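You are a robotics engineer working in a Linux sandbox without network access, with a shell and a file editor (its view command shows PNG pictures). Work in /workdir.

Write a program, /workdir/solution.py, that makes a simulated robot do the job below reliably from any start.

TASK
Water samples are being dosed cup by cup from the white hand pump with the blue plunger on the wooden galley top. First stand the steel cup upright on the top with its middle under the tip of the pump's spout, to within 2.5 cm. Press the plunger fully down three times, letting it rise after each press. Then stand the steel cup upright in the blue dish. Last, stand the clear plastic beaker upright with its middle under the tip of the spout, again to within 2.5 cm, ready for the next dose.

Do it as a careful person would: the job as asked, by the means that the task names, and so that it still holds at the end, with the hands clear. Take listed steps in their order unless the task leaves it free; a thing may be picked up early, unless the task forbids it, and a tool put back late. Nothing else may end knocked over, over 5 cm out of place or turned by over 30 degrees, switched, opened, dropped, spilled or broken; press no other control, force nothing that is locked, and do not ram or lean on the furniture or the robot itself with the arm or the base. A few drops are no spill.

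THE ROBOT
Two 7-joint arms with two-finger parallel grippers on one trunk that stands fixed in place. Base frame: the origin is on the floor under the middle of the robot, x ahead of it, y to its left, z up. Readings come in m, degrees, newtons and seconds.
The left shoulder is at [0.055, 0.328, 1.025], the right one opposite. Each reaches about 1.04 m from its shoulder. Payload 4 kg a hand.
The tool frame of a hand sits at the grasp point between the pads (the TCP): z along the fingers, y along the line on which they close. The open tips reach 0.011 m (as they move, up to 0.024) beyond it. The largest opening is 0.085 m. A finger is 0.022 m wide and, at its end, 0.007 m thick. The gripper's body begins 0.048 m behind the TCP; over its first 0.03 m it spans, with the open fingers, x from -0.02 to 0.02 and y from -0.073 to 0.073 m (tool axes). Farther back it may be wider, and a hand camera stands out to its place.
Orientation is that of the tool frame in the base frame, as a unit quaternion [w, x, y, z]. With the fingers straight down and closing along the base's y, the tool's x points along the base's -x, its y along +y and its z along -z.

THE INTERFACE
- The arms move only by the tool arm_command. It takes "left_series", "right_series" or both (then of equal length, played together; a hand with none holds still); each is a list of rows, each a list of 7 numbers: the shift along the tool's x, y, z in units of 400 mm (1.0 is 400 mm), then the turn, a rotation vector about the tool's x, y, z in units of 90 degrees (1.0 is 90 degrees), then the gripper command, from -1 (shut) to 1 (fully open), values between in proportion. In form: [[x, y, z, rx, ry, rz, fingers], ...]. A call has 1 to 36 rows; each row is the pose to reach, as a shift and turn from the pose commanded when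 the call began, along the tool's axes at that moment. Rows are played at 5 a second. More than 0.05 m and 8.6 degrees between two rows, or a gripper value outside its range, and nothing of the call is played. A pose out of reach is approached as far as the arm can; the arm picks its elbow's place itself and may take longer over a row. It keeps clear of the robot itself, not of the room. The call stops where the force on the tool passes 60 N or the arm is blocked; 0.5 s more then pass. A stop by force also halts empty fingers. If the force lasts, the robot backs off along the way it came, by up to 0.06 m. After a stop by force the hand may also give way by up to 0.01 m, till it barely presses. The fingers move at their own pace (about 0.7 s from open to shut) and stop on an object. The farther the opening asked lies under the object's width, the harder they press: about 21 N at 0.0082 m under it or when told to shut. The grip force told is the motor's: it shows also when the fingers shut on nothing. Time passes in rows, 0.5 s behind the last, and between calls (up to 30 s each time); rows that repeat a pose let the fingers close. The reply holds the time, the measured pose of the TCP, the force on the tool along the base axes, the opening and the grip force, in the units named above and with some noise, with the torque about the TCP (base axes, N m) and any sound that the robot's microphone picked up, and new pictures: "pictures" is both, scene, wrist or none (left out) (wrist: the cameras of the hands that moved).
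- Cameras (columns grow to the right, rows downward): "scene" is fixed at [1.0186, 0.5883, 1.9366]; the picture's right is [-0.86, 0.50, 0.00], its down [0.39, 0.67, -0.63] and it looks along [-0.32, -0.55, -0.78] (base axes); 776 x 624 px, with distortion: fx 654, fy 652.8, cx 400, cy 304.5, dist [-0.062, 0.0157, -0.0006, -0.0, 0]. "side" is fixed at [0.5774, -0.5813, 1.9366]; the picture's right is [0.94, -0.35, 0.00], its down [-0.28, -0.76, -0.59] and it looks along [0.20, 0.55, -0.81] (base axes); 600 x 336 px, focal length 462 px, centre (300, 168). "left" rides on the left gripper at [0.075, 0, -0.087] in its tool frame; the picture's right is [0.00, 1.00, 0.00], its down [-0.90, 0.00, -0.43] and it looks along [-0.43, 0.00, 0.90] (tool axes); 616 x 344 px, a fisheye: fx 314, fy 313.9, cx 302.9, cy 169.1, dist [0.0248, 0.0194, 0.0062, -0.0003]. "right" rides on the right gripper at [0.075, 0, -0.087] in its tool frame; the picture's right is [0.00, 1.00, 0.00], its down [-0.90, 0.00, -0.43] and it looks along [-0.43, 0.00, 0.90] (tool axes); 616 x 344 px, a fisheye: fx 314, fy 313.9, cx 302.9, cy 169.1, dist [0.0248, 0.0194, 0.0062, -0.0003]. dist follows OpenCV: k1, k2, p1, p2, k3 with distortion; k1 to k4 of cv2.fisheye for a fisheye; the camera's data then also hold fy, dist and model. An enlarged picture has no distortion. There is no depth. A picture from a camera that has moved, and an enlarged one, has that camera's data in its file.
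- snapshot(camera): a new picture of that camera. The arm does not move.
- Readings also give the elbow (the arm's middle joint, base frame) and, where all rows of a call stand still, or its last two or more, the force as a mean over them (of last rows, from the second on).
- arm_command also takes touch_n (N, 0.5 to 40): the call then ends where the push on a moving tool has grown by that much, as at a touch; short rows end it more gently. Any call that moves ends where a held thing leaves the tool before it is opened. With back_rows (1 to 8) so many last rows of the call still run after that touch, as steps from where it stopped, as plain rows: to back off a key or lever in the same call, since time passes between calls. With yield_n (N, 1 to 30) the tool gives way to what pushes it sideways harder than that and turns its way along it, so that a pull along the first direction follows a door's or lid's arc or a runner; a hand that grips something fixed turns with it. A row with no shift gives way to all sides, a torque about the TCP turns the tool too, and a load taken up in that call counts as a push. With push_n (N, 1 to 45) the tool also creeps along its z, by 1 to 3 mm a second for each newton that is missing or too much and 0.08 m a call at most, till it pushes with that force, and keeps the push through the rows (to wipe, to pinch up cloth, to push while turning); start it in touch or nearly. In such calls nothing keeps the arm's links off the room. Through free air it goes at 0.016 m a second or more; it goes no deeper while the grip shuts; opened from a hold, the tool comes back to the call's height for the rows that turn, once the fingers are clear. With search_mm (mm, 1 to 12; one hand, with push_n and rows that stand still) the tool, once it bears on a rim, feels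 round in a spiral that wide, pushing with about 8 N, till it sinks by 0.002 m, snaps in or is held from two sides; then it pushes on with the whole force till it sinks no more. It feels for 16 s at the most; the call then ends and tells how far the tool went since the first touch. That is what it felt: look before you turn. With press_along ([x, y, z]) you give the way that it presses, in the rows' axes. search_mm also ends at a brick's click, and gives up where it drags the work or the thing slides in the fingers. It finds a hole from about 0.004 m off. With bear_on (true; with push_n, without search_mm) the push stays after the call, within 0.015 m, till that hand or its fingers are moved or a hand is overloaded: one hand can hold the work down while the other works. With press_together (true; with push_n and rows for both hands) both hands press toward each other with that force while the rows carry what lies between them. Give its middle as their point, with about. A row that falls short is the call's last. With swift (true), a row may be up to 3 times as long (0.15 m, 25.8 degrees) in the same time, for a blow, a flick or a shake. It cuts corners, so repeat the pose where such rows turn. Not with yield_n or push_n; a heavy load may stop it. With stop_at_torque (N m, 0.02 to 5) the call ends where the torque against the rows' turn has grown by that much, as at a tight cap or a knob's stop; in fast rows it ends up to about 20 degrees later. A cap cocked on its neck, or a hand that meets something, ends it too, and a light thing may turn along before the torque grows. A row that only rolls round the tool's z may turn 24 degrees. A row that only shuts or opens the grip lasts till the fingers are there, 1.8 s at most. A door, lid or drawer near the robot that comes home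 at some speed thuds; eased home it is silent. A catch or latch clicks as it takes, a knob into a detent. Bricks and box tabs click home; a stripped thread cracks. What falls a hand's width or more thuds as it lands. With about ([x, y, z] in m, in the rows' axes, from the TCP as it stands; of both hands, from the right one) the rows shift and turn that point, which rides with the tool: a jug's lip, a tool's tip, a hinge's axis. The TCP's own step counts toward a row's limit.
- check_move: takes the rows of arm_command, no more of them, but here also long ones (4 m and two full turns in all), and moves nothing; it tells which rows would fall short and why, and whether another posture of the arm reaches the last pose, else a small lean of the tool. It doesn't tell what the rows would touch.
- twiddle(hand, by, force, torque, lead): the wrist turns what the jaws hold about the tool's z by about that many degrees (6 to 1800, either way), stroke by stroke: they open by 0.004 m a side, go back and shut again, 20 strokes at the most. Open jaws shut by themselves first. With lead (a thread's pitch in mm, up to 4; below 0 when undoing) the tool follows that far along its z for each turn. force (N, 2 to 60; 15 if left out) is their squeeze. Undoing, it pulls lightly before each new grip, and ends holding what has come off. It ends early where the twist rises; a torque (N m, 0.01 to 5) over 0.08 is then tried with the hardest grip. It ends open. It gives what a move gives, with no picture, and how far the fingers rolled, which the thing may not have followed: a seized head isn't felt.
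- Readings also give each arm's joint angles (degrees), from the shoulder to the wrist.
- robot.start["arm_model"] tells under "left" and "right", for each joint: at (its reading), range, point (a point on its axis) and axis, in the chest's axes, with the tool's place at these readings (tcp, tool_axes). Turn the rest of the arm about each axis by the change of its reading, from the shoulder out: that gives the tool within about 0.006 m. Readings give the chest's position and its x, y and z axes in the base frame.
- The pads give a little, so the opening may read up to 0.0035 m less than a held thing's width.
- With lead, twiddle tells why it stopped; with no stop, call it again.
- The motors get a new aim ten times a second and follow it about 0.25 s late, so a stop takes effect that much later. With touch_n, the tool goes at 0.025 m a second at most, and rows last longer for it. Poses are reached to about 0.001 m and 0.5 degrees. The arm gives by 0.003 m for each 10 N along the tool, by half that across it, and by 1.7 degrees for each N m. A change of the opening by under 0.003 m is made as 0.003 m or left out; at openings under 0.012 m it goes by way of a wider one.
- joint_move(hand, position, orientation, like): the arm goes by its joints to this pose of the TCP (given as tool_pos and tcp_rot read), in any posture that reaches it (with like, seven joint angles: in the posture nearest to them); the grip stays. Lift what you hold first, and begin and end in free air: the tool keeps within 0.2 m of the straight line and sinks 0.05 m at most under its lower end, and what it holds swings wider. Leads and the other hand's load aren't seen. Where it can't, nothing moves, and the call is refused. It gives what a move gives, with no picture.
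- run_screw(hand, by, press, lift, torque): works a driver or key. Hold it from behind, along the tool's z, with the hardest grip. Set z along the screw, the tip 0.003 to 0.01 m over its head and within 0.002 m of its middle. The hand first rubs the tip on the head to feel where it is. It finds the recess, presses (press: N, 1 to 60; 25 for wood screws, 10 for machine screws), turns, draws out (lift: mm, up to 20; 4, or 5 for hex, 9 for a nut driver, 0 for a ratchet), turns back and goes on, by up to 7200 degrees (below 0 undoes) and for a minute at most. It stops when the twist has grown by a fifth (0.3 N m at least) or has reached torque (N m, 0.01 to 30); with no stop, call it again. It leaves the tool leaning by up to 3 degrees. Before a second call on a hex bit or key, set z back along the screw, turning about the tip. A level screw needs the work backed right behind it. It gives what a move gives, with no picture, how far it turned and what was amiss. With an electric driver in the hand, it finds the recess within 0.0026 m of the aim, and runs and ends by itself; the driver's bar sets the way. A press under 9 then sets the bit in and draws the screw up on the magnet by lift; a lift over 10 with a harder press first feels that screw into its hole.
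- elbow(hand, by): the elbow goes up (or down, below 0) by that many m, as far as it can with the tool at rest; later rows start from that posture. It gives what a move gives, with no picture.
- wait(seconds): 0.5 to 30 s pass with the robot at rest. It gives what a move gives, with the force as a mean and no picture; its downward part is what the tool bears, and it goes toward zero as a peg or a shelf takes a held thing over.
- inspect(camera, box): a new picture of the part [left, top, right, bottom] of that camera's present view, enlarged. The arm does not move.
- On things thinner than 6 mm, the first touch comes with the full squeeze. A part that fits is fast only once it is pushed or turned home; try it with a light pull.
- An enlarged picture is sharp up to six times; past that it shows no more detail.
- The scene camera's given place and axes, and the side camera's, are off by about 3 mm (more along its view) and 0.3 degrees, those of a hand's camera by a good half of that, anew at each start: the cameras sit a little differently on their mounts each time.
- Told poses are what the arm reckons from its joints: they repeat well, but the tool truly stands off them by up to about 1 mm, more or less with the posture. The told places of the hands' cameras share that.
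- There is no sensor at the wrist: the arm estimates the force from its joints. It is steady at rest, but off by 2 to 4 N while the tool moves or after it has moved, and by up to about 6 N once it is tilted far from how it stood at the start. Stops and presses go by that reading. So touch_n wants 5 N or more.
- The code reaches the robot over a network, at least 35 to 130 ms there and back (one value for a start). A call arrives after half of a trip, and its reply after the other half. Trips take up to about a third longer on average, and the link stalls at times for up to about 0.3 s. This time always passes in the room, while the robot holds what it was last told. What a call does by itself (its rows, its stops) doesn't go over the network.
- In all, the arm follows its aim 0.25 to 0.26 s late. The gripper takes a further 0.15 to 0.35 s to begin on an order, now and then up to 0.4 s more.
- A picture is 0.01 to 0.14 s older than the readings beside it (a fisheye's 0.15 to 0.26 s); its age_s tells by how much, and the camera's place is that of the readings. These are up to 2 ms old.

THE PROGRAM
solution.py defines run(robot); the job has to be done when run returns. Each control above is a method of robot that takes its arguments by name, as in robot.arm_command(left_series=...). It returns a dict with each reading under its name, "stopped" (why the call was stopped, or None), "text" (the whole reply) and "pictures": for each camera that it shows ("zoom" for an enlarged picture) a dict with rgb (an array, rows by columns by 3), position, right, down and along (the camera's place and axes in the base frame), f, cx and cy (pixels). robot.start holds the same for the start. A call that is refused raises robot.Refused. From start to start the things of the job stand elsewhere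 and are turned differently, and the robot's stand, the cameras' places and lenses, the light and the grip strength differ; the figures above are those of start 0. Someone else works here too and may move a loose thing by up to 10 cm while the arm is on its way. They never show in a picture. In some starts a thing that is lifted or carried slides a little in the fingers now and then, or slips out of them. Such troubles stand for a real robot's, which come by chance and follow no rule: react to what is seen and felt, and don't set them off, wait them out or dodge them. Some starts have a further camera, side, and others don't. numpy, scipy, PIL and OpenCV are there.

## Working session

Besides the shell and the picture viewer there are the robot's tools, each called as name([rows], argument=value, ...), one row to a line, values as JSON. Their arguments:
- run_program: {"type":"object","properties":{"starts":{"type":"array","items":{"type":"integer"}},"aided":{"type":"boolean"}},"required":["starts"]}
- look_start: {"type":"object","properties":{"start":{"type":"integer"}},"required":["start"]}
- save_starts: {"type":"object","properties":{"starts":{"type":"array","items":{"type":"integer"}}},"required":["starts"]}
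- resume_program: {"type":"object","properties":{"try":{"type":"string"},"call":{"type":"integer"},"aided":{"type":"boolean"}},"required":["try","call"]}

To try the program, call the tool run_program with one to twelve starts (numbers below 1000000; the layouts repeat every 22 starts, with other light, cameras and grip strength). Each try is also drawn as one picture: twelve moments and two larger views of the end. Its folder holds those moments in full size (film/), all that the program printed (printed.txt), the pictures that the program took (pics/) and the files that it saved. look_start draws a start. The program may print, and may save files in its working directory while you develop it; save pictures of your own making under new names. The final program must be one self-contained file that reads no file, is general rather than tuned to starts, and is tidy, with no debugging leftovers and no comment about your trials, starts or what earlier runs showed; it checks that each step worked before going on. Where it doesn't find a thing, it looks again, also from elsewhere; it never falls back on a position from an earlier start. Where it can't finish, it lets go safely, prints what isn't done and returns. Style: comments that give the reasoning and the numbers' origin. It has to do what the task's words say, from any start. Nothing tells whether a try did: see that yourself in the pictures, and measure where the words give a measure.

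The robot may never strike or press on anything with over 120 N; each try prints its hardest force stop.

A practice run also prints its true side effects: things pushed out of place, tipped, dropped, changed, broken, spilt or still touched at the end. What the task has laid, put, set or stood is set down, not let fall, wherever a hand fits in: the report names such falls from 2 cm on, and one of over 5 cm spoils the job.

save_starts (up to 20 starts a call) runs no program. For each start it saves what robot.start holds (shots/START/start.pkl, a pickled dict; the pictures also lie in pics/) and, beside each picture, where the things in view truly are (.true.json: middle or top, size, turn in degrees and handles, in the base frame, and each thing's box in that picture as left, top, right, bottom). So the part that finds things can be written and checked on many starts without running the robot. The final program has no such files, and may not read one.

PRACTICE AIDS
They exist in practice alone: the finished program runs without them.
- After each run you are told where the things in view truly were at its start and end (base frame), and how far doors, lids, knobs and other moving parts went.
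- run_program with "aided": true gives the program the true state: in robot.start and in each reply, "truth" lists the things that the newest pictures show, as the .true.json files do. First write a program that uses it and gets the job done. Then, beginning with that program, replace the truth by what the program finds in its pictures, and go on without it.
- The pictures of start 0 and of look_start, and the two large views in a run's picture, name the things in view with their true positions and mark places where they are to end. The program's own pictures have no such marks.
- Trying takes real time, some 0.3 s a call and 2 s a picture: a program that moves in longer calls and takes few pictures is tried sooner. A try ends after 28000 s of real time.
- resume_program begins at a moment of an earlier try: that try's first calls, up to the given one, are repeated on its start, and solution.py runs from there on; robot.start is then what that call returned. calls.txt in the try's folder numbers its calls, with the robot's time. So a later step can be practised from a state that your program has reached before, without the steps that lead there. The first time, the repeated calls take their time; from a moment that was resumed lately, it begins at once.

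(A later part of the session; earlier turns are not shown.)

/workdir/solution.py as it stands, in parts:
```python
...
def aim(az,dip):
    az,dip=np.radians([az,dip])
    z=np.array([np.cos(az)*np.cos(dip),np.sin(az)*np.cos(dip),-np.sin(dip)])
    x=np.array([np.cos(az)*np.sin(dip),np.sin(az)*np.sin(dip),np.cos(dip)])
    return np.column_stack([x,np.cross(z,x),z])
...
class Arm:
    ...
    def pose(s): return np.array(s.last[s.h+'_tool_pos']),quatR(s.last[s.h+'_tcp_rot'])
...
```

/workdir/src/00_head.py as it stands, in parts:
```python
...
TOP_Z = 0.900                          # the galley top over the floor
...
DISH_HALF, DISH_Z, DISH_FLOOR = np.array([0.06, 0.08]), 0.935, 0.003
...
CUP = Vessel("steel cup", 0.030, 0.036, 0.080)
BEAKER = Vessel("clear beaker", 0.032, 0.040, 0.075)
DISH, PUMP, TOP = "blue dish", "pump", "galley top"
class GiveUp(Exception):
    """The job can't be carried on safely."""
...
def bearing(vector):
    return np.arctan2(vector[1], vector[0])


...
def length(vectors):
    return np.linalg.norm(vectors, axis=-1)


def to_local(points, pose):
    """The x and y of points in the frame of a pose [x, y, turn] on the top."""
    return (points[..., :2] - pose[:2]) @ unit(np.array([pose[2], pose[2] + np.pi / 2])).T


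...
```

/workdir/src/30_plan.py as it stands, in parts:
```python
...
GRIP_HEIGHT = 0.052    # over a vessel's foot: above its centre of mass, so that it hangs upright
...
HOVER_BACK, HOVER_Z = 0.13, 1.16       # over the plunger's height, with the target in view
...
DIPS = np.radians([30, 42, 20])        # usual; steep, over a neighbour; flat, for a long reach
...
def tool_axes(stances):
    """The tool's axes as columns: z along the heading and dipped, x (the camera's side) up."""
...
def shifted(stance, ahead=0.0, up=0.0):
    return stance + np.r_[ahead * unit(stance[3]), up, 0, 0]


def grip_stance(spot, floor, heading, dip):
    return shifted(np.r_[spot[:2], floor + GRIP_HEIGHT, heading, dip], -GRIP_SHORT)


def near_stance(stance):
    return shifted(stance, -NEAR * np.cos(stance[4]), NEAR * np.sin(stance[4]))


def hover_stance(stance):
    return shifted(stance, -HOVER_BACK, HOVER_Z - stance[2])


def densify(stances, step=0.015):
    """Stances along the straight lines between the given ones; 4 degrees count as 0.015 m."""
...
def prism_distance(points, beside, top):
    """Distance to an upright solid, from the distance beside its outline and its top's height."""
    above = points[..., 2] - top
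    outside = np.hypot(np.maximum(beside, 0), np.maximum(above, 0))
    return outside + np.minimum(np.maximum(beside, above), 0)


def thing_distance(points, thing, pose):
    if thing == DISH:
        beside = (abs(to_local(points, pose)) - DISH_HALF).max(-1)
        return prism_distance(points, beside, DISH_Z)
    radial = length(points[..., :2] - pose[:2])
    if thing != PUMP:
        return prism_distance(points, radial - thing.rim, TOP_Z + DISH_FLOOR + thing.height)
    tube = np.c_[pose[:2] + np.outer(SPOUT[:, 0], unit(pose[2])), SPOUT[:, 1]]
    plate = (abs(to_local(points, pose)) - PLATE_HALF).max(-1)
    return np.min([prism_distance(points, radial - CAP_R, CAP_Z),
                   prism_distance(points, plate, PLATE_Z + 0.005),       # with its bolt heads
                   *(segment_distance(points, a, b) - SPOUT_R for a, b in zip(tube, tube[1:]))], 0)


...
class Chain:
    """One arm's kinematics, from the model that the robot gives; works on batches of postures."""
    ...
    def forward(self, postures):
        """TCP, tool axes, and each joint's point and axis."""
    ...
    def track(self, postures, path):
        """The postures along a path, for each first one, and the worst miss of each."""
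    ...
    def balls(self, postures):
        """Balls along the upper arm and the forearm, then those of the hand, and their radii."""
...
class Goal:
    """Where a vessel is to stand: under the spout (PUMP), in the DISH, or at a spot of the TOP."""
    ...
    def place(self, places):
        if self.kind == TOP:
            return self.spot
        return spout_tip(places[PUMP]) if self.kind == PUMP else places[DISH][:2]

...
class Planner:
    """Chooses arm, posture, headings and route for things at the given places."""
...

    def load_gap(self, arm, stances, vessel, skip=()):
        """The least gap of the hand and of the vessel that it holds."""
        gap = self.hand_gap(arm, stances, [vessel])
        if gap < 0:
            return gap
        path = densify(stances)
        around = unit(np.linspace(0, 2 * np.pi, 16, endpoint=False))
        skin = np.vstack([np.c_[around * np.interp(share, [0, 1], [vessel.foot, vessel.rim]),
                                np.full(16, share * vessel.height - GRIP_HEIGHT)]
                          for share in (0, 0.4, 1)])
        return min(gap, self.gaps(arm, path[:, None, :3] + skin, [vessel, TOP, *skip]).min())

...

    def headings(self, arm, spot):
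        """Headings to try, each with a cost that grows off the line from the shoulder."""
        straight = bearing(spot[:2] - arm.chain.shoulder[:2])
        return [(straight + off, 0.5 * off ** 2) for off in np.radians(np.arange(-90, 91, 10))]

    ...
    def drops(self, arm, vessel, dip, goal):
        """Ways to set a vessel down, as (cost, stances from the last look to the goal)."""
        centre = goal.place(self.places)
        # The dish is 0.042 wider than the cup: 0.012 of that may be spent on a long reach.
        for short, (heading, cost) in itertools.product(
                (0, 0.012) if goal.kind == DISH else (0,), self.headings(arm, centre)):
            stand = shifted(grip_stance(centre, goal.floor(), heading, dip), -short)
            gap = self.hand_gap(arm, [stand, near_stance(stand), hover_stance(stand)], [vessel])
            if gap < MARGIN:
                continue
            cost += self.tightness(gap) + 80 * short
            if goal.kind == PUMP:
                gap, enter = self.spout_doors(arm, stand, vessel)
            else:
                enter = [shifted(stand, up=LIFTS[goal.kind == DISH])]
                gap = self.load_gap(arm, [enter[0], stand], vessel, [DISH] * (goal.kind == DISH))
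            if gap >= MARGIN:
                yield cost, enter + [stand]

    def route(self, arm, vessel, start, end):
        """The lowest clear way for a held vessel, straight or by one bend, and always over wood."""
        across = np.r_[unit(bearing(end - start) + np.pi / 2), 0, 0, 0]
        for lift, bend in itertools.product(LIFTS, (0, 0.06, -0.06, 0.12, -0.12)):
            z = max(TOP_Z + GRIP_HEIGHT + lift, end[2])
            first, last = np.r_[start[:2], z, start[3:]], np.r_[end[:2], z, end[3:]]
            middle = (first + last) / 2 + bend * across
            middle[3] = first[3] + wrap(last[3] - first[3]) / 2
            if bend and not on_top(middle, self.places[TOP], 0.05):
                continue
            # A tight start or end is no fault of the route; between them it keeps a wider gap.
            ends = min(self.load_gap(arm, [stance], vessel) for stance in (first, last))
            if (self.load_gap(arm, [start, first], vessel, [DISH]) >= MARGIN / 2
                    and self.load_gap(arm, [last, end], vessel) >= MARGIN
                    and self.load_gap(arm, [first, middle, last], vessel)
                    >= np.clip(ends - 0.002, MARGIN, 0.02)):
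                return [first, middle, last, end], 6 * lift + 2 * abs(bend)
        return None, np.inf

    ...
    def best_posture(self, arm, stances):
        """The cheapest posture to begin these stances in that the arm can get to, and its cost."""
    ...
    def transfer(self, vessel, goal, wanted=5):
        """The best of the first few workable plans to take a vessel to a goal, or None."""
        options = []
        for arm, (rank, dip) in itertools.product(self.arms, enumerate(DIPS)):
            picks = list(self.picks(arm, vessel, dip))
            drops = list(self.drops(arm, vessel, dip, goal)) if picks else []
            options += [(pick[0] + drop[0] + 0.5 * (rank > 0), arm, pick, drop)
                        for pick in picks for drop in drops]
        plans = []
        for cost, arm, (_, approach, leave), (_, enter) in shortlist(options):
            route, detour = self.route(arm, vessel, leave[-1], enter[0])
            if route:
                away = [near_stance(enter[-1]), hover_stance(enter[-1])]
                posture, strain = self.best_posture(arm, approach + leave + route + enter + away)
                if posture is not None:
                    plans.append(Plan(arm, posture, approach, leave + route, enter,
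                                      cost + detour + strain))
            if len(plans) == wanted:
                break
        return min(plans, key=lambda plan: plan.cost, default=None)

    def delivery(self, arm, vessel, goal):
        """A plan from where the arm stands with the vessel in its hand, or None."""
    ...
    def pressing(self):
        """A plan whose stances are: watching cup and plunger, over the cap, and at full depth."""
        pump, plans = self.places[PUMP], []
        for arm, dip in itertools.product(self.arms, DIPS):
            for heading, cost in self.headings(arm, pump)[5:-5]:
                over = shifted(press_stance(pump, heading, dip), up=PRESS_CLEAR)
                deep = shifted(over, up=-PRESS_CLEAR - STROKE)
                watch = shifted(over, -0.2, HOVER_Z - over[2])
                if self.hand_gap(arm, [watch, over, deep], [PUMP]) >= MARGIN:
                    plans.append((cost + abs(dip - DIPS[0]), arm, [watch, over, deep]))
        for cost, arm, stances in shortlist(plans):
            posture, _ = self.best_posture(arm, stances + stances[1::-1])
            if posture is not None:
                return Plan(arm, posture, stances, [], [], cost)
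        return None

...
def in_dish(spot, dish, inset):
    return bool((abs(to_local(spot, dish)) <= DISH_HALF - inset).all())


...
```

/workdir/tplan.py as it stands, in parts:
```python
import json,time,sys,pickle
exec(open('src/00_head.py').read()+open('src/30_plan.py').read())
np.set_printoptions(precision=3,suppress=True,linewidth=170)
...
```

```bash
cd /workdir; python3 - <<'E'
s=open('src/30_plan.py').read()
s=s.replace('''        beside = (abs(to_local(points, pose)) - DISH_HALF).max(-1)
        return prism_distance(points, beside, DISH_Z)''','''        beside = (abs(to_local(points, pose)) - DISH_HALF).max(-1)
        return prism_distance(points, abs(beside + 0.0015) - 0.0015, DISH_Z)     # a 0.003 wall''')
s=s.replace("def load_gap(self, arm, stances, vessel, skip=()):","def load_gap(self, arm, stances, vessel):")
s=s.replace("[vessel, TOP, *skip]","[vessel, TOP]")
s=s.replace("[enter[0], stand], vessel, [DISH] * (goal.kind == DISH))","[enter[0], stand], vessel)")
s=s.replace("[start, first], vessel, [DISH])","[start, first], vessel)")
s=s.replace('''            options += [(pick[0] + drop[0] + 0.5 * (rank > 0), arm, pick, drop)
                        for pick in picks for drop in drops]''','''            extra = 0.5 * (rank > 0) + self.reluctance(arm)
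            options += [(pick[0] + drop[0] + extra, arm, pick, drop)
                        for pick in picks for drop in drops]''')
s=s.replace('''plans.append((cost + abs(dip - DIPS[0]), arm, [watch, over, deep]))''','''cost += abs(dip - DIPS[0]) + self.reluctance(arm)
                    plans.append((cost, arm, [watch, over, deep]))''')
s=s.replace('''    def headings(self, arm, spot):''','''    def reluctance(self, arm):
        """The arm nearer to the pump does everything that it can do well."""
        nearest = min(self.arms, key=lambda a: length(a.chain.shoulder[:2] - self.places[PUMP][:2]))
        return 0.0 if arm is nearest else 2.5

    def headings(self, arm, spot):''')
open('src/30_plan.py','w').write(s)
E
cat > src/40_arm.py <<'E'


# -------------------------------------------------------------------------------------- moving

class Upset(Exception):
    """A step didn't go as planned; the hand is to be cleared and the step planned anew."""


class Arm:
    """One arm of the robot, moved by stances and postures."""

    def __init__(self, robot, side):
        self.robot, self.side = robot, side
        self.chain = Chain(robot.start, side)
        self.fingers = 1.0
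        self.stance = None                 # none until the arm has left the posture it began in
        self.note(robot.start)
        self.aim = self.pose
        self.idle = self.posture
        # Out of the other arm's way, the hand hangs over the place where it began.
        heading = bearing(self.pose[0] - self.chain.shoulder)
        self.rest = np.r_[self.pose[0][:2], HOVER_Z, heading, np.radians(70)]

    def note(self, reply):
        def read(name):
            return np.array(reply[f"{self.side}_{name}"], float)
        self.pose = read("tool_pos"), Rotation.from_quat(np.roll(read("tcp_rot"), -1)).as_matrix()
        self.posture = np.radians(read("joint angles"))
        self.force, self.width = read("ft_force"), float(read("width"))
        self.stopped, self.heard = reply["stopped"], str(reply.get("heard", ""))

    def idle_balls(self):
        centres, radii = self.chain.balls(self.idle[None])
        return centres[0], radii

    def settle_aim(self):
        """After a stop or a miss, go on from where the tool really is."""
        position, axes = self.aim = self.pose
        self.stance = np.r_[position, bearing(axes[:, 2]), np.arcsin(-axes[2, 2])]

    def swing(self, postures, stance):
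        """Go by the joints, in pieces of 40 degrees at most, so as to keep to the checked line."""
        for posture in postures:
            start = self.posture
            count = int(np.ceil(abs(posture - start).max() / np.radians(40) - 0.01))
            for piece in np.linspace(start, posture, count + 1)[1:]:
                tcp, tool, _, _ = self.chain.forward(piece[None])
                self.note(self.robot.joint_move(
                    hand=self.side, position=tcp[0].tolist(), like=np.degrees(piece).tolist(),
                    orientation=np.roll(Rotation.from_matrix(tool[0]).as_quat(), 1).tolist()))
                self.settle_aim()
                if self.stopped:
                    raise Upset(self.stopped)
        self.move([stance])

    def play(self, stances, **options):
        """One call with these stances as its rows; they count from the pose last commanded."""
        position, axes = self.aim
        wanted = tool_axes(stances)
        rows = np.c_[(stances[:, :3] - position) @ axes / 0.4,
                     Rotation.from_matrix(axes.T @ wanted).as_rotvec() / (np.pi / 2),
                     np.full(len(stances), self.fingers)]
        self.note(self.robot.arm_command(**{f"{self.side}_series": rows.tolist()}, **options))
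        self.aim, self.stance = (stances[-1, :3], wanted[-1]), stances[-1]
        if self.stopped:
            self.settle_aim()

    def move(self, stances, speed=0.15):
        """Straight moves that each start and end gently, with no joint over 35 degrees a second."""
        rows, posture, start = [], self.posture, self.stance
        for goal in stances:
            path = densify([start, goal], 0.01)
            trail = self.chain.track(posture[None], path)[0][0]
            effort = np.max([length(np.diff(path[:, :3], axis=0)) / (speed / 5),
                             abs(np.diff(path[:, 3:], axis=0)).max(1) / np.radians(6),
                             abs(np.diff(trail, axis=0)).max(1) / np.radians(7)], 0) + 1e-6
            count = int(np.ceil(effort.sum() * np.pi / 2))
            eased = effort.sum() * (1 - np.cos(np.linspace(0, np.pi, count + 1)[1:])) / 2
            rows += zip(*(np.interp(eased, np.r_[0, effort.cumsum()], part) for part in path.T))
            posture, start = trail[-1], path[-1]
        for chunk in np.array_split(np.array(rows), -(-len(rows) // 36)):
            self.play(chunk)
            if self.stopped:
                raise Upset(self.stopped)
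        if length(self.pose[0] - self.aim[0]) > 0.01:
            self.settle_aim()
            raise Upset("the arm fell short")

    def feel(self, goal, force):
        """Go straight to a stance at 0.015 m a second, or to a touch; tells whether it touched."""
        self.play(densify([self.stance, goal], 0.003)[1:37], touch_n=force)
        return bool(self.stopped)

    def set_fingers(self, fingers):
        if fingers != self.fingers:
            self.fingers = fingers
            self.play(np.array([self.stance] * 3))
E
cat > src/50_job.py <<'E'


# ------------------------------------------------------------------------------------- the job

PRESSES = 3
ATTEMPTS = 8           # tries at one step, with those spent on a thing that was moved
MOVED = 0.012          # a thing seen farther than this from its place calls for a new plan
PLACED = 0.012         # half of what the task allows under the spout


class Job:
    def __init__(self, robot):
        self.arms = [Arm(robot, side) for side in ("right", "left")]
        self.eyes = Eyes(robot)
        self.places = self.eyes.places
        self.planner = Planner(self.arms, self.places)
        self.active = None                 # the arm that is out over the top
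        self.holding = None
        self.presses = 0

    def run(self):
        self.eyes.survey()
        self.bring(CUP, Goal(PUMP))
        self.pump()
        self.bring(CUP, Goal(DISH))
        self.bring(BEAKER, Goal(PUMP))

    def stands_at(self, vessel, goal):
        spot = self.places[vessel]
        if goal.kind == DISH:
            return in_dish(spot, self.places[DISH], vessel.rim)
        return length(spot[:2] - goal.place(self.places)) < PLACED

    def look(self, needed):
        """Look from the working hand; tells whether everything is where the plan has it."""
        before = dict(self.places)
        self.eyes.look(self.active, needed, self.holding)
        moved = [thing for thing in before if thing != self.holding
                 and length(self.places[thing][:2] - before[thing][:2]) > MOVED]
        return not moved

    def begin(self, plan):
        arm = plan.arm
        if self.active not in (None, arm):
            self.retire()
        self.active = arm
        way = self.planner.swing(arm, plan.posture)
        arm.swing(way, plan.approach[0])

    def retire(self):
        arm = self.active
        posture, _ = self.planner.best_posture(arm, [arm.rest, arm.rest])
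        arm.swing(self.planner.swing(arm, posture), arm.rest)
        arm.idle = arm.posture

    def bring(self, vessel, goal):
        for _ in range(ATTEMPTS):
            if self.stands_at(vessel, goal):
                return
            mover, target = vessel, goal
            plan = self.planner.transfer(vessel, goal)
            if plan is None:
                detour = self.planner.detour(vessel, goal)
                if detour is None:
                    raise GiveUp(f"no clear way to take the {vessel.name} to the {goal.kind}")
                mover, target = detour
                plan = self.planner.transfer(mover, target)
            try:
                if self.take(mover, plan):
                    self.deliver(mover, target)
            except Upset as upset:
                print(f"Moving the {mover.name}: {upset}")
                self.clear_hand()
                self.look([mover])
        raise GiveUp(f"the {vessel.name} could not be stood at the {goal.kind}")

    def take(self, vessel, plan):
        arm, planned = plan.arm, plan.approach[-1]

        def grip():
            return grip_stance(self.places[vessel], planned[2] - GRIP_HEIGHT, *planned[3:])

        self.begin(plan)
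        arm.set_fingers(1.0)
        if not self.look([vessel]):
            return False
        arm.move([near_stance(grip())])
        if not self.look([vessel]):
            arm.move([plan.approach[0]])
            return False
        arm.move([near_stance(grip()), grip()], 0.05)
        self.look([vessel])
        arm.set_fingers(-1.0)
        if not 2 * vessel.foot - 0.008 < arm.width < 2 * vessel.rim + 0.002:
            raise Upset(f"the fingers closed to {arm.width:.3f} m")
        self.holding = vessel
        return True

    def deliver(self, vessel, goal):
        arm = self.active
        for _ in range(ATTEMPTS):
            plan = self.planner.delivery(arm, vessel, goal)
            if plan is None:
                raise Upset("no clear way on from here")
            arm.move(plan.carry[:-2], 0.1)
            if not self.look([vessel]):
                continue
            arm.move(plan.carry[-2:], 0.1)
            if self.look([vessel]):
                break
        stand = plan.enter[-1]
        arm.move(plan.enter[:-1], 0.05)
        self.look([vessel])
        arm.move([shifted(stand, up=0.008)], 0.05)
        if not arm.feel(shifted(stand, up=-0.012), 6):
            raise Upset("no touch")
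        arm.set_fingers(1.0)
        self.holding = None
        self.places[vessel] = np.r_[goal.place(self.places), 0]
        arm.move([near_stance(arm.stance)], 0.06)
        self.look([vessel])
        arm.move([hover_stance(stand)])
        self.look([vessel])

    def clear_hand(self):
        arm = self.active
        arm.set_fingers(1.0)
        self.holding = None
        arm.move([near_stance(arm.stance), hover_stance(arm.stance)], 0.08)

    def pump(self):
        plan = self.planner.pressing()
        arm = plan.arm
        self.begin(plan)
        arm.set_fingers(-1.0)
        watch, over, deep = plan.approach
        while self.presses < PRESSES:
            self.look([CUP, PUMP])
            arm.move([over])
            self.look([])
            rest = arm.force[2]
            arm.play(np.vstack([densify([over, shifted(deep, up=-0.024)], 0.008)[1:], [shifted(deep, up=-0.024)] * 3]))
            print('press', arm.pose[0] - deep[:3], arm.force[2] - rest, arm.heard)
            self.look([])
            arm.move([over], 0.08)
            arm.move([watch])
            self.presses += 1
        self.look([CUP, PUMP])


def run(robot):
    Job(robot).run()
E
cat > src/aided_eyes.py <<'E'

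import pickle
np.set_printoptions(precision=4,suppress=True,linewidth=170)
def places_of(things):
    th={t['name']:t for t in things}; P={}
    for n,k in [('steel cup',CUP),('mixing beaker',BEAKER),('weighing dish',DISH)]:
        if n in th: P[k]=np.r_[th[n]['centre'][:2],np.radians(th[n]['yaw'])]
    if 'galley top' in th:
        P[TOP]=np.r_[th['galley top']['top'][:2],np.radians(th['galley top']['yaw'])]
        if 'galley pump plunger' in th: P[PUMP]=np.r_[th['galley pump plunger']['centre'][:2],P[TOP][2]-np.pi/2]
    return P
class Eyes:
    def __init__(s,robot): s.robot=robot; s.places={}; s.n=0
    def survey(s): s.places.update(places_of(s.robot.start['truth']))
    def look(s,arm,needed,held=None):
        r=s.robot.snapshot(camera=arm.side); r2=s.robot.snapshot(camera='scene') if arm.stance[2]>1.15 else None
        T={t['name']:t for t in r['truth']+(r2['truth'] if r2 else [])}
        new=places_of(T.values())
        for k in new:
            if k!=held and length(new[k][:2]-s.places[k][:2])>0.004: print('   MOVED',k,s.places[k],new[k])
        s.places.update(new)
        print('   look',s.n,[(n[:5],t['centre'],t.get('tilt',t.get('now'))) for n,t in T.items() if n in [{CUP:'steel cup',BEAKER:'mixing beaker',PUMP:'galley pump plunger',DISH:'weighing dish'}[k] for k in needed or [PUMP]]])
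        pics=dict(r['pictures']); pics.update(r2['pictures'] if r2 else {})
        pickle.dump(dict(pics=pics,truth=list(T.values()),stance=arm.stance,pose=arm.pose,side=arm.side,held=held and held.name,needed=[getattr(k,'name',k) for k in needed],width=arm.width,posture=arm.posture),open(f'look{s.n:03d}.pkl','wb')); s.n+=1
E
cat > src/dev_tail.py <<'E'

np.set_printoptions(precision=4,suppress=True,linewidth=170)
_note=Arm.note
def _n(self,reply):
    _note(self,reply); h=self.side
    if reply['time']>0:
        extra=[l for l in reply['text'].split('\n') if 'leant' in l or 'short' in l or 'heard' in l or ('stopped' in l)]
        print('  t',reply['time'],h[0],reply[h+'_tool_pos'],'F',reply[h+'_ft_force'],'w',reply[h+'_width'],reply[h+'_grip_force'],'q',np.round(reply[h+'_joint angles']).astype(int),'el',np.round(reply[h+'_elbow'],2),*extra)
Arm.note=_n
def _wrap(cls,name,fmt):
    f=getattr(cls,name)
    def g(self,*a,**k):
        r=f(self,*a,**k); print('#',name,fmt(a,r)); return r
    setattr(cls,name,g)
def _desc(a,p):
    if p is None: return 'NONE'
    return f'{p.arm.side} dip {np.degrees((p.approach or p.enter)[0][4]):.0f} head {[round(float(np.degrees(x[-1][3]))) for x in (p.approach,p.enter) if x]} lift {max([c[2] for c in p.carry]+[0])-TOP_Z-GRIP_HEIGHT:.3f} cost {p.cost:.2f} q {np.degrees(p.posture).round()}'
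_wrap(Planner,'delivery',_desc)
_b=Job.begin
def _begin(self,plan): print('# begin',_desc(None,plan)); return _b(self,plan)
Job.begin=_begin
_wrap(Planner,'detour',lambda a,r:r)
E
cat src/00_head.py src/aided_eyes.py src/30_plan.py src/40_arm.py src/50_job.py src/dev_tail.py > solution.py
(python3 tplan.py 0 1 2 3 4 5 6 7 8 9 10 > /tmp/a.txt &  python3 tplan.py 11 12 13 14 15 16 17 18 19 20 21 > /tmp/b.txt; wait); cat /tmp/a.txt /tmp/b.txt | sed 's/  */ /g' | awk '/^start/{n=0;print;next}{n++} /detour|NONE|left/||n==3' | cut -c1-110
```

```text
start 0
 steel cup right dip 30 head -4->52 lift 0.105 cost 1.43 q [ 66. 37. 85. 96. -73. 29. 43.] 1.8s
start 1
 steel cup right dip 30 head -86->-40 lift 0.105 cost 2.09 q [ -20. 5. -4. 110. 68. 61. -103.] 1.3s
start 2
 steel cup left dip 30 head -12->5 lift 0.020 cost 0.81 q [ 63. 42. 131. 124. -90. 89. 93.] 0.7s
 press left dip 30 head 9 q [ 52. 28. 90. 105. -87. 37. 72.] 0.1s
 steel cup left dip 30 head 25->91 lift 0.105 cost 2.14 q [ 18. 16. 4. 95. -114. -35. 95.] 1.9s
 clear beaker left dip 30 head 29->5 lift 0.020 cost 0.64 q [-63. 37. -88. 101. -81. -61. 95.] 0.7s
start 3
 steel cup right dip 30 head -8->59 lift 0.105 cost 2.42 q [ 63. 37. 86. 96. -74. 29. 43.] 1.2s
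start 4
 steel cup right dip 30 head -8->47 lift 0.105 cost 2.87 q [ 63. 37. 86. 96. -74. 29. 43.] 1.9s
start 5
 detour (Vessel(name='clear beaker', foot=0.032, rim=0.04, height=0.075), Goal(kind='galley top', spot=array([
 steel cup right dip 30 head 19->-18 lift 0.020 cost 0.62 q [ 18. 13. -26. 101. -106. -25. 100.] 3.0s
start 6
 detour (Vessel(name='clear beaker', foot=0.032, rim=0.04, height=0.075), Goal(kind='galley top', spot=array([
 steel cup right dip 30 head 11->-18 lift 0.020 cost 0.79 q [ 8. -1. -27. 115. -110. -22. 99.] 4.0s
start 7
 steel cup right dip 30 head -28->22 lift 0.105 cost 2.27 q [ 8. 31. -31. 77. 79. 63. -91.] 1.9s
start 8
 steel cup right dip 30 head 2->57 lift 0.105 cost 1.79 q [ 39. 18. 49. 98. 114. -18. -122.] 1.8s
start 9
 steel cup left dip 42 head -8->-15 lift 0.020 cost 1.99 q [-30. -23. 18. 120. -38. 58. 71.] 0.7s
 press left dip 30 head 9 q [ 52. 28. 90. 105. -87. 37. 72.] 0.1s
 steel cup left dip 42 head -5->74 lift 0.105 cost 1.90 q [ 38. 30. 83. 89. -72. 60. 64.] 1.2s
 clear beaker left dip 30 head -10->-5 lift 0.020 cost 0.66 q [ 61. 41. 129. 123. -91. 87. 93.] 0.8s
start 10
 steel cup left dip 30 head 58->15 lift 0.020 cost 0.86 q [ -29. -3. -47. 116. 64. 66. -105.] 0.8s
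 press left dip 30 head 9 q [-63. 26. -76. 102. 86. 30. -71.] 0.1s
 steel cup left dip 30 head 5->63 lift 0.105 cost 1.32 q [-58. 26. -75. 102. 85. 29. -70.] 1.6s
 clear beaker left dip 30 head 15->15 lift 0.020 cost 0.83 q [ -40. 33. -120. 122. 86. 98. -109.] 0.9s
start 11
 steel cup right dip 30 head -18->-5 lift 0.105 cost 1.56 q [ 3. 23. -25. 88. -104. -44. 94.] 1.8s
start 12
 steel cup right dip 30 head -66->62 lift 0.105 cost 2.80 q [ 28. -8. 36. 120. -105. -53. 81.] 1.8s
start 13
 steel cup right dip 30 head -8->70 lift 0.105 cost 1.58 q [ 63. 37. 86. 96. -74. 29. 43.] 1.4s
start 14
 steel cup right dip 42 head -8->36 lift 0.053 cost 5.67 q [ 55. 34. 78. 82. -47. 43. 20.] 0.2s
start 15
 steel cup right dip 30 head -18->32 lift 0.105 cost 1.76 q [ -3. 24. -34. 88. 79. 47. -87.] 1.6s
start 16
 steel cup right dip 30 head 2->61 lift 0.105 cost 1.85 q [ 39. 18. 49. 98. 114. -18. -122.] 2.1s
start 17
 steel cup right dip 42 head 12->22 lift 0.053 cost 2.22 q [ 20. 21. 38. 82. -47. 43. 48.] 0.8s
start 18
 steel cup right dip 30 head -8->36 lift 0.105 cost 1.40 q [ 63. 37. 87. 96. -74. 29. 43.] 1.5s
start 19
 steel cup right dip 30 head -28->14 lift 0.105 cost 2.29 q [ 40. 28. 23. 79. -129. -44. 100.] 1.9s
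start 20
 steel cup right dip 20 head 2->41 lift 0.105 cost 2.97 q [ 44. 21. 57. 108. 53. -22. -64.] 1.8s
start 21
 steel cup right dip 42 head 2->90 lift 0.105 cost 2.42 q [ 44. 27. 66. 84. -51. 43. 37.] 2.3s
```

```bash
cd /workdir; sed -i 's/np.clip(ends - 0.002, MARGIN, 0.02)/np.clip(ends - 0.002, MARGIN, 0.016)/' src/30_plan.py; cat src/00_head.py src/aided_eyes.py src/30_plan.py src/40_arm.py src/50_job.py src/dev_tail.py > solution.py
```

```text
(no output)
```

run_program(starts=[8], aided=true)

```text
start 8: the program ran to its end; ended at 193 s after 131 calls; force stops 0; side effects: none; picture: runs/006_start8/film.png
truly, at the start (base frame, m): steel cup middle [0.592, -0.01, 0.94], turned -36.0 degrees; galley top top [0.78, 0.02, 0.9], turned -90.0 degrees; galley pump plunger middle [0.96, -0.3, 1.084], slid to -0.0 (shut 0.0, open 0.03); weighing dish middle [0.732, 0.185, 0.917], turned -127.0 degrees; mixing beaker middle [0.789, -0.139, 0.938], turned 56.0 degrees; filter cleaning crank middle [0.443, -0.568, 1.125], turned to 0.0 degrees (shut 0.0, open 360.0)
truly, at the end (base frame, m): steel cup middle [0.732, 0.185, 0.944], turned -30.0 degrees; galley top top [0.78, 0.02, 0.9], turned -90.0 degrees; galley pump plunger middle [0.96, -0.3, 1.084], slid to -0.0 (shut 0.0, open 0.03); weighing dish middle [0.732, 0.185, 0.917], turned -127.0 degrees; mixing beaker middle [0.861, -0.3, 0.938], turned 33.0 degrees; cross screwdriver middle [0.776, -0.514, 0.955], turned -176.0 degrees; spanner middle [0.807, -0.61, 0.944], turned 175.0 degrees; filter cleaning crank middle [0.443, -0.568, 1.125], turned to 0.0 degrees (shut 0.0, open 360.0); tape measure middle [0.696, -0.692, 0.973], turned 175.0 degrees
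truly, parts that move: galley pump plunger slides from 0 (shut) to 30 (open) mm: -0 at the start, -0 to 30 on the way, -0 at the end; filter cleaning crank turns from 0 (shut) to 360 (open) degrees: 0 at the start, 0 to 0 on the way, 0 at the end; cutlery drawer slides from 0 (shut) to 320 (open) mm: 0 at the start, 0 to 0 on the way, 0 at the end; galley side flap turns from 0 (shut) to 90 (open) degrees: -0 at the start, -0 to -0 on the way, -0 at the end
ght dip 30 head [25, 2] lift 0.020 cost 0.82 q [ 47.  14.  54. 104. 100. -33. -96.]
  t 163.6 r [0.6717, -0.0534, 1.1636] F [0.7, -0.3, 1.1] w 0.0848 0.1 q [  47   19   41   95  105  -31 -103] el [ 0.16 -0.23  1.42]
  t 164.8 r [0.6684, -0.1943, 1.1599] F [1.0, -0.2, 0.1] w 0.0848 0.0 q [ 45  13  51 104 101 -32 -97] el [ 0.14 -0.26  1.43]
  t 165.6 r [0.6691, -0.1935, 1.1599] F [1.1, -1.0, 0.2] w 0.0848 0.0 q [ 45  13  51 104 100 -31 -96] el [ 0.14 -0.26  1.43]
   look 34 [('mixin', [0.789, -0.139, 0.938], 0)]
  t 168.8 r [0.7381, -0.1636, 0.9847] F [0.0, 0.6, 2.1] w 0.0848 0.0 q [ 37  40  45 107  55 -43 -60] el [ 0.28 -0.17  1.35]
   look 35 [('mixin', [0.789, -0.139, 0.938], 0)]
  t 171.9 r [0.7888, -0.1402, 0.953] F [-0.4, -2.0, 0.9] w 0.0848 0.1 q [ 35  48  42  97  53 -41 -64] el [ 0.32 -0.16  1.31]
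   look 36 [('mixin', [0.789, -0.139, 0.938], 0)]
  t 173.8 r [0.7886, -0.1403, 0.9531] F [-0.5, -2.1, 0.9] w 0.0763 44.9 q [ 35  48  42  97  53 -41 -64] el [ 0.32 -0.16  1.31]
# delivery right dip 30 head [2] lift 0.020 cost 0.12 q [ 35.  48.  42.  97.  53. -41. -64.]
  t 176.5 r [0.7895, -0.2206, 0.9727] F [0.4, 2.1, 1.4] w 0.0763 44.9 q [ 35  45  46 101  50 -36 -66] el [ 0.31 -0.17  1.32]
   look 37 [('mixin', [0.791, -0.221, 0.957], 0)]
  t 178.9 r [0.7892, -0.3002, 0.9644] F [2.0, -0.3, 0.7] w 0.0763 44.4 q [ 34  46  50 103  44 -32 -66] el [ 0.32 -0.17  1.31]
   look 38 [('mixin', [0.791, -0.301, 0.949], 0)]
  t 181.9 r [0.8589, -0.3006, 0.9633] F [0.8, 0.1, -0.6] w 0.0763 44.4 q [ 26  50  44  88  53 -26 -76] el [ 0.36 -0.19  1.29]
   look 39 [('mixin', [0.86, -0.301, 0.948], 0)]
  t 182.8 r [0.8596, -0.3009, 0.9607] F [1.5, 0.1, 0.1] w 0.0763 45.2 q [ 26  51  44  88  53 -26 -76] el [ 0.36 -0.19  1.29]
  t 184.8 r [0.859, -0.2998, 0.9531] F [-0.1, 0.4, 1.1] w 0.0763 44.8 q [ 27  52  44  88  50 -27 -74] el [ 0.36 -0.19  1.28] stopped in row 6 (right hand): the force on the tool changed by as much as was asked; the commanded pose now lies on the row's line, as far along as the tool got
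  t 186.0 r [0.859, -0.3008, 0.9526] F [0.0, 0.7, -0.2] w 0.0848 0.1 q [ 27  52  44  88  50 -27 -74] el [ 0.36 -0.19  1.28]
  t 188.4 r [0.8031, -0.3022, 0.9852] F [0.5, -0.5, 1.1] w 0.0848 0.0 q [ 31  44  47  99  49 -29 -69] el [ 0.32 -0.18  1.33]
   look 40 [('mixin', [0.861, -0.3, 0.938], 0)]
  t 192.3 r [0.7296, -0.3059, 1.1605] F [1.2, -0.8, 0.2] w 0.0848 0.1 q [  39   19   50   97  115  -19 -123] el [ 0.17 -0.25  1.42]
   look 41 [('mixin', [0.861, -0.3, 0.938], 0)]
```

```bash
cd /workdir; grep -E -A1 "^press|heard|leant|short" runs/006_start8/printed.txt | cut -c1-190
```

```text
  t 93.4 r [0.9438, -0.3016, 1.086] F [-0.2, -1.7, 21.0] w 0.0 34.9 q [  20   52   45   59  106  -27 -133] el [ 0.38 -0.22  1.28] heard: click
press [-0.0009 -0.0011 -0.0005] 19.7 click
   look 18 [('galle', [0.96, -0.3, 1.054], 0.03)]
--
  t 104.8 r [0.9434, -0.3015, 1.0859] F [-0.8, -0.5, 19.4] w 0.0 34.9 q [  20   52   45   59  105  -27 -133] el [ 0.37 -0.22  1.28] heard: click
press [-0.0013 -0.001  -0.0006] 20.2 click
   look 21 [('galle', [0.96, -0.3, 1.054], 0.03)]
--
  t 116.2 r [0.9439, -0.3015, 1.086] F [-1.1, -0.6, 20.6] w 0.0 35.2 q [  20   52   45   59  106  -27 -134] el [ 0.38 -0.22  1.28] heard: click
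press [-0.0008 -0.001  -0.0005] 19.6 click
   look 24 [('galle', [0.96, -0.3, 1.054], 0.03)]
```

run_program(starts=[0,1,2,3,4,5,6,7,9,10,11,12], aided=true)

```text
start 0: the program ran to its end; ended at 178 s after 119 calls; force stops 0; side effects: none; picture: runs/007_start0/film.png
truly, at the start (base frame, m): steel cup middle [0.862, 0.055, 0.94], turned -42.0 degrees; galley top top [0.78, 0.07, 0.9], turned -90.0 degrees; galley pump plunger middle [0.96, -0.25, 1.084], slid to -0.0 (shut 0.0, open 0.03); weighing dish middle [0.708, 0.257, 0.917], turned -115.0 degrees; mixing beaker middle [0.611, 0.057, 0.938], turned -175.0 degrees; filter cleaning crank middle [0.443, -0.518, 1.125], turned to 0.0 degrees (shut 0.0, open 360.0); cross screwdriver middle [0.776, -0.464, 0.955], turned -176.0 degrees; tape measure middle [0.696, -0.642, 0.973], turned 175.0 degrees; spanner middle [0.807, -0.56, 0.944], turned 175.0 degrees
truly, at the end (base frame, m): steel cup middle [0.707, 0.257, 0.944], turned 4.0 degrees; galley top top [0.78, 0.07, 0.9], turned -90.0 degrees; galley pump plunger middle [0.96, -0.25, 1.084], slid to -0.0 (shut 0.0, open 0.03); weighing dish middle [0.708, 0.257, 0.917], turned -115.0 degrees; mixing beaker middle [0.86, -0.251, 0.938], turned 131.0 degrees; cross screwdriver middle [0.776, -0.464, 0.955], turned -176.0 degrees; spanner middle [0.807, -0.56, 0.944], turned 175.0 degrees; filter cleaning crank middle [0.443, -0.518, 1.125], turned to 0.0 degrees (shut 0.0, open 360.0); tape measure middle [0.696, -0.642, 0.973], turned 175.0 degrees
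truly, parts that move: galley pump plunger slides from 0 (shut) to 30 (open) mm: -0 at the start, -0 to 30 on the way, -0 at the end; filter cleaning crank turns from 0 (shut) to 360 (open) degrees: 0 at the start, 0 to 0 on the way, 0 at the end; cutlery drawer slides from 0 (shut) to 320 (open) mm: 0 at the start, 0 to 0 on the way, 0 at the end; galley side flap turns from 0 (shut) to 90 (open) degrees: -0 at the start, -0 to -0 on the way, -0 at the end
4, -3.2, -1.5] w 0.0853 0.0 q [ 59   9  51 108  29 -16 -11] el [ 0.1  -0.28  1.44]
  t 145.5 r [0.6313, -0.055, 1.2537] F [-0.9, -1.1, -1.6] w 0.0847 0.0 q [ 60   9  51 108  66 -32 -48] el [ 0.1  -0.27  1.44]
  t 148.0 r [0.5233, -0.0003, 1.16] F [-1.2, -0.3, -0.1] w 0.0847 0.0 q [ 64  10  56 108 102 -49 -84] el [ 0.1  -0.26  1.44]
  t 148.8 r [0.525, 0.0002, 1.16] F [-2.3, -0.6, -0.4] w 0.0847 0.1 q [ 64  11  56 107 102 -50 -85] el [ 0.1  -0.26  1.44]
   look 28 [('mixin', [0.59, 0.114, 0.938], 0)]
  t 151.5 r [0.5609, 0.0633, 0.9841] F [-0.1, 0.1, 0.2] w 0.0847 0.1 q [ 56  37  48 114  65 -59 -55] el [ 0.21 -0.12  1.36]
   look 29 [('mixin', [0.59, 0.114, 0.938], 0)]
  t 154.5 r [0.5893, 0.1121, 0.9514] F [-1.7, -1.6, 0.8] w 0.0847 0.2 q [ 57  44  45 106  60 -56 -57] el [ 0.23 -0.08  1.32]
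   look 30 [('mixin', [0.59, 0.114, 0.938], 0)]
  t 156.2 r [0.5892, 0.1119, 0.9518] F [-1.7, -1.6, 0.7] w 0.0762 20.8 q [ 57  44  45 106  60 -56 -57] el [ 0.23 -0.08  1.32]
# delivery right dip 30 head [6] lift 0.020 cost 0.28 q [ 57.  44.  45. 106.  60. -56. -57.]
  t 160.8 r [0.6882, -0.069, 0.9709] F [-1.7, 1.3, -0.9] w 0.0762 20.7 q [ 50  42  53 111  53 -48 -62] el [ 0.25 -0.11  1.33]
   look 31 [('mixin', [0.691, -0.068, 0.957], 0)]
  t 165.1 r [0.7875, -0.2512, 0.9615] F [-1.6, -1.5, -0.8] w 0.0762 21.1 q [ 40  49  55 103  47 -35 -72] el [ 0.31 -0.13  1.3 ]
   look 32 [('mixin', [0.79, -0.251, 0.947], 0)]
  t 168.2 r [0.8579, -0.2512, 0.9619] F [-1.7, -0.4, -2.3] w 0.0762 20.7 q [ 32  52  48  87  56 -29 -82] el [ 0.35 -0.16  1.28]
   look 33 [('mixin', [0.86, -0.252, 0.948], 0)]
  t 169.0 r [0.8575, -0.2507, 0.9583] F [-0.7, -0.7, -0.5] w 0.0762 20.3 q [ 32  53  49  88  55 -29 -82] el [ 0.35 -0.16  1.27]
  t 170.8 r [0.8577, -0.2509, 0.9517] F [-0.8, -0.9, 0.4] w 0.0762 20.6 q [ 33  54  50  88  53 -30 -81] el [ 0.35 -0.15  1.27] stopped in row 6 (right hand): the force on the tool changed by as much as was asked; the commanded pose now lies on the row's line, as far along as the tool got
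  t 171.9 r [0.8566, -0.2504, 0.9513] F [-0.6, -1.6, -0.4] w 0.0853 0.0 q [ 33  54  50  88  53 -30 -81] el [ 0.35 -0.15  1.27]
  t 174.3 r [0.8008, -0.2554, 0.9848] F [-1.1, -0.8, -2.0] w 0.0853 0.1 q [ 38  46  53  99  53 -32 -76] el [ 0.31 -0.15  1.31]
   look 34 [('mixin', [0.86, -0.251, 0.938], 0)]
  t 177.7 r [0.729, -0.2616, 1.161] F [-0.9, -2.2, -2.1] w 0.0853 0.2 q [  48   21   58   97  110  -22 -120] el [ 0.17 -0.22  1.41]
   look 35 [('mixin', [0.86, -0.251, 0.938], 0)]

start 1: the program ran to its end; ended at 150 s after 105 calls; force stops 0; side effects: none; picture: runs/007_start1/film.png
truly, at the start (base frame, m): steel cup middle [0.492, -0.612, 0.94], turned 7.0 degrees; galley top top [0.566, -0.537, 0.9], turned -135.0 degrees; galley pump plunger middle [0.467, -0.891, 1.084], slid to -0.0 (shut 0.0, open 0.03); weighing dish middle [0.616, -0.235, 0.917], turned -64.0 degrees; mixing beaker middle [0.257, -0.683, 0.938], turned 31.0 degrees; filter cleaning crank middle [-0.088, -0.715, 1.125], turned to 0.0 degrees (shut 0.0, open 360.0); cross screwdriver middle [0.185, -0.913, 0.955], turned 139.0 degrees; spanner middle [0.139, -1.002, 0.944], turned 130.0 degrees; tape measure middle [0.003, -0.981, 0.973], turned 130.0 degrees
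truly, at the end (base frame, m): steel cup middle [0.615, -0.235, 0.944], turned 49.0 degrees; galley top top [0.566, -0.537, 0.9], turned -135.0 degrees; galley pump plunger middle [0.467, -0.891, 1.084], slid to -0.0 (shut 0.0, open 0.03); weighing dish middle [0.616, -0.235, 0.917], turned -64.0 degrees; mixing beaker middle [0.396, -0.819, 0.938], turned 56.0 degrees; cross screwdriver middle [0.185, -0.913, 0.955], turned 139.0 degrees; spanner middle [0.139, -1.002, 0.944], turned 130.0 degrees
truly, parts that move: galley pump plunger slides from 0 (shut) to 30 (open) mm: -0 at the start, -0 to 30 on the way, -0 at the end; filter cleaning crank turns from 0 (shut) to 360 (open) degrees: 0 at the start, 0 to 0 on the way, 0 at the end; cutlery drawer slides from 0 (shut) to 320 (open) mm: 0 at the start, 0 to 0 on the way, 0 at the end; galley side flap turns from 0 (shut) to 90 (open) degrees: -0 at the start, -0 to -0 on the way, -0 at the end
20.]
  t 122.7 r [0.4555, -0.3989, 1.1671] F [0.1, 1.3, 2.6] w 0.0853 0.1 q [   7   10  -28  102   61   92 -116] el [ 0.13 -0.33  1.44]
  t 124.8 r [0.2815, -0.5531, 1.1598] F [-0.1, 1.2, 1.3] w 0.0853 0.0 q [ -14   -1  -21  116   55   92 -120] el [ 0.05 -0.33  1.45]
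  t 125.6 r [0.2825, -0.5533, 1.16] F [0.1, 1.0, 1.3] w 0.0853 0.0 q [ -14   -1  -21  115   55   92 -120] el [ 0.05 -0.33  1.44]
   look 26 [('mixin', [0.257, -0.683, 0.938], 0)]
  t 128.3 r [0.2674, -0.6261, 0.9847] F [-1.1, 1.5, 2.8] w 0.0853 0.1 q [ -18   19  -13  137   74   69 -153] el [ 0.18 -0.38  1.42]
   look 27 [('mixin', [0.257, -0.683, 0.938], 0)]
  t 131.3 r [0.2565, -0.6808, 0.952] F [-1.1, 1.1, 1.6] w 0.0853 0.1 q [ -27   25  -10  139   89   63 -160] el [ 0.21 -0.42  1.41]
   look 28 [('mixin', [0.257, -0.683, 0.938], 0)]
  t 132.9 r [0.2565, -0.6812, 0.9523] F [-1.0, 1.3, 1.3] w 0.076 38.7 q [ -27   25  -10  139   89   63 -160] el [ 0.21 -0.42  1.41]
# delivery right dip 30 head [-76] lift 0.020 cost 0.19 q [ -27.   25.  -10.  139.   89.   63. -160.]
  t 135.4 r [0.323, -0.7149, 0.9717] F [-1.8, -0.1, 1.5] w 0.076 38.6 q [ -32   22   -8  135  101   56 -152] el [ 0.19 -0.42  1.41]
   look 29 [('mixin', [0.323, -0.717, 0.957], 0)]
  t 137.5 r [0.3893, -0.7481, 0.9627] F [-0.5, 0.4, 1.5] w 0.076 38.5 q [ -38   26   -8  131  120   48 -154] el [ 0.2  -0.45  1.4 ]
   look 30 [('mixin', [0.39, -0.75, 0.948], 0)]
  t 140.5 r [0.3951, -0.8191, 0.962] F [0.1, 2.2, 1.5] w 0.076 38.7 q [ -45   29   -6  122  127   41 -151] el [ 0.2  -0.48  1.39]
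   look 31 [('mixin', [0.396, -0.821, 0.947], 0)]
  t 141.3 r [0.3954, -0.8184, 0.9598] F [-0.9, 1.7, 1.7] w 0.076 39.1 q [ -45   30   -6  123  127   42 -152] el [ 0.2  -0.48  1.39]
  t 143.0 r [0.3958, -0.8182, 0.9523] F [-0.3, 1.0, 2.6] w 0.076 38.8 q [ -46   31   -7  123  128   43 -153] el [ 0.21 -0.49  1.39] stopped in row 6 (right hand): the force on the tool changed by as much as was asked; the commanded pose now lies on the row's line, as far along as the tool got
  t 144.2 r [0.3959, -0.8182, 0.9522] F [-0.8, 1.1, 1.4] w 0.0853 0.0 q [ -45   30   -6  123  127   42 -152] el [ 0.21 -0.48  1.39]
  t 146.6 r [0.3818, -0.7635, 0.9845] F [0.6, 0.9, 2.4] w 0.0853 0.1 q [ -41   22   -8  129  118   44 -148] el [ 0.18 -0.44  1.41]
   look 32 [('mixin', [0.396, -0.819, 0.938], 0)]
  t 149.8 r [0.3634, -0.6933, 1.1601] F [-1.1, 1.4, 0.7] w 0.0853 0.1 q [-34  -4 -10 118  70  45 -95] el [ 0.03 -0.32  1.44]
   look 33 [('mixin', [0.396, -0.819, 0.938], 0)]

start 2: the program ran to its end; ended at 176 s after 133 calls; force stops 0; side effects: none; picture: runs/007_start2/film.png
truly, at the start (base frame, m): steel cup middle [0.663, 0.307, 0.94], turned -73.0 degrees; galley top top [0.537, 0.566, 0.9], turned -45.0 degrees; galley pump plunger middle [0.891, 0.467, 1.084], slid to -0.0 (shut 0.0, open 0.03); weighing dish middle [0.526, 0.611, 0.917], turned 112.0 degrees; mixing beaker middle [0.771, 0.576, 0.938], turned 173.0 degrees; dust extractor start button middle [0.335, -0.363, 1.11], slid to -0.0 (shut 0.0, open 0.005); dust extractor stop button middle [0.289, -0.409, 1.11], slid to -0.0 (shut 0.0, open 0.005); filter cleaning crank middle [0.715, -0.088, 1.125], turned to 0.0 degrees (shut 0.0, open 360.0)
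truly, at the end (base frame, m): steel cup middle [0.523, 0.613, 0.944], turned -18.0 degrees; galley top top [0.537, 0.566, 0.9], turned -45.0 degrees; galley pump plunger middle [0.891, 0.467, 1.084], slid to -0.0 (shut 0.0, open 0.03); weighing dish middle [0.526, 0.611, 0.917], turned 112.0 degrees; mixing beaker middle [0.821, 0.396, 0.938], turned 179.0 degrees; dust extractor start button middle [0.335, -0.363, 1.11], slid to -0.0 (shut 0.0, open 0.005); dust extractor stop button middle [0.289, -0.409, 1.11], slid to -0.0 (shut 0.0, open 0.005); cross screwdriver middle [0.913, 0.185, 0.955], turned -131.0 degrees; spanner middle [1.002, 0.139, 0.944], turned -140.0 degrees; filter cleaning crank middle [0.715, -0.088, 1.125], turned to 0.0 degrees (shut 0.0, open 360.0)
truly, parts that move: galley pump plunger slides from 0 (shut) to 30 (open) mm: -0 at the start, -0 to 30 on the way, -0 at the end; dust extractor start button slides from 0 (shut) to 5 (open) mm: -0 at the start, -0 to -0 on the way, -0 at the end; dust extractor stop button slides from 0 (shut) to 5 (open) mm: -0 at the start, -0 to -0 on the way, -0 at the end; filter cleaning crank turns from 0 (shut) to 360 (open) degrees: 0 at the start, 0 to 0 on the way, 0 at the end; cutlery drawer slides from 0 (shut) to 320 (open) mm: 0 at the start, 0 to 0 on the way, 0 at the end
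89] el [0.27 0.47 1.36]
   look 33 [('mixin', [0.834, 0.404, 0.938], 0)]
# begin left dip 30 head [15, 5] lift 0.020 cost 0.59 q [-45.  35. -80.  97. -83. -55.  97.]
  t 150.3 l [0.7059, 0.3562, 1.1603] F [0.3, -1.2, 0.8] w 0.0852 0.0 q [-39  36 -79  95 -83 -64  93] el [0.24 0.49 1.37]
  t 151.5 l [0.7069, 0.3692, 1.1599] F [0.1, -0.6, 0.7] w 0.0852 0.1 q [-44  34 -78  97 -85 -54  97] el [0.22 0.5  1.38]
  t 152.3 l [0.7068, 0.368, 1.16] F [0.3, 0.1, 0.8] w 0.0852 0.1 q [-45  34 -79  97 -84 -54  96] el [0.22 0.5  1.38]
   look 34 [('mixin', [0.834, 0.404, 0.938], 0)]
  t 155.0 l [0.7784, 0.3873, 0.9847] F [0.6, 0.3, 0.6] w 0.0852 0.2 q [-35  54 -64 100 -54 -55  76] el [0.33 0.53 1.28]
   look 35 [('mixin', [0.834, 0.404, 0.938], 0)]
  t 158.0 l [0.8323, 0.4018, 0.9521] F [-0.4, 0.2, 1.1] w 0.0848 0.0 q [-32  60 -60  90 -52 -51  80] el [0.37 0.53 1.24]
   look 36 [('mixin', [0.834, 0.404, 0.938], 0)]
  t 159.8 l [0.8326, 0.402, 0.9524] F [-0.6, 0.4, 1.3] w 0.0768 22.8 q [-32  60 -60  90 -52 -51  80] el [0.37 0.53 1.24]
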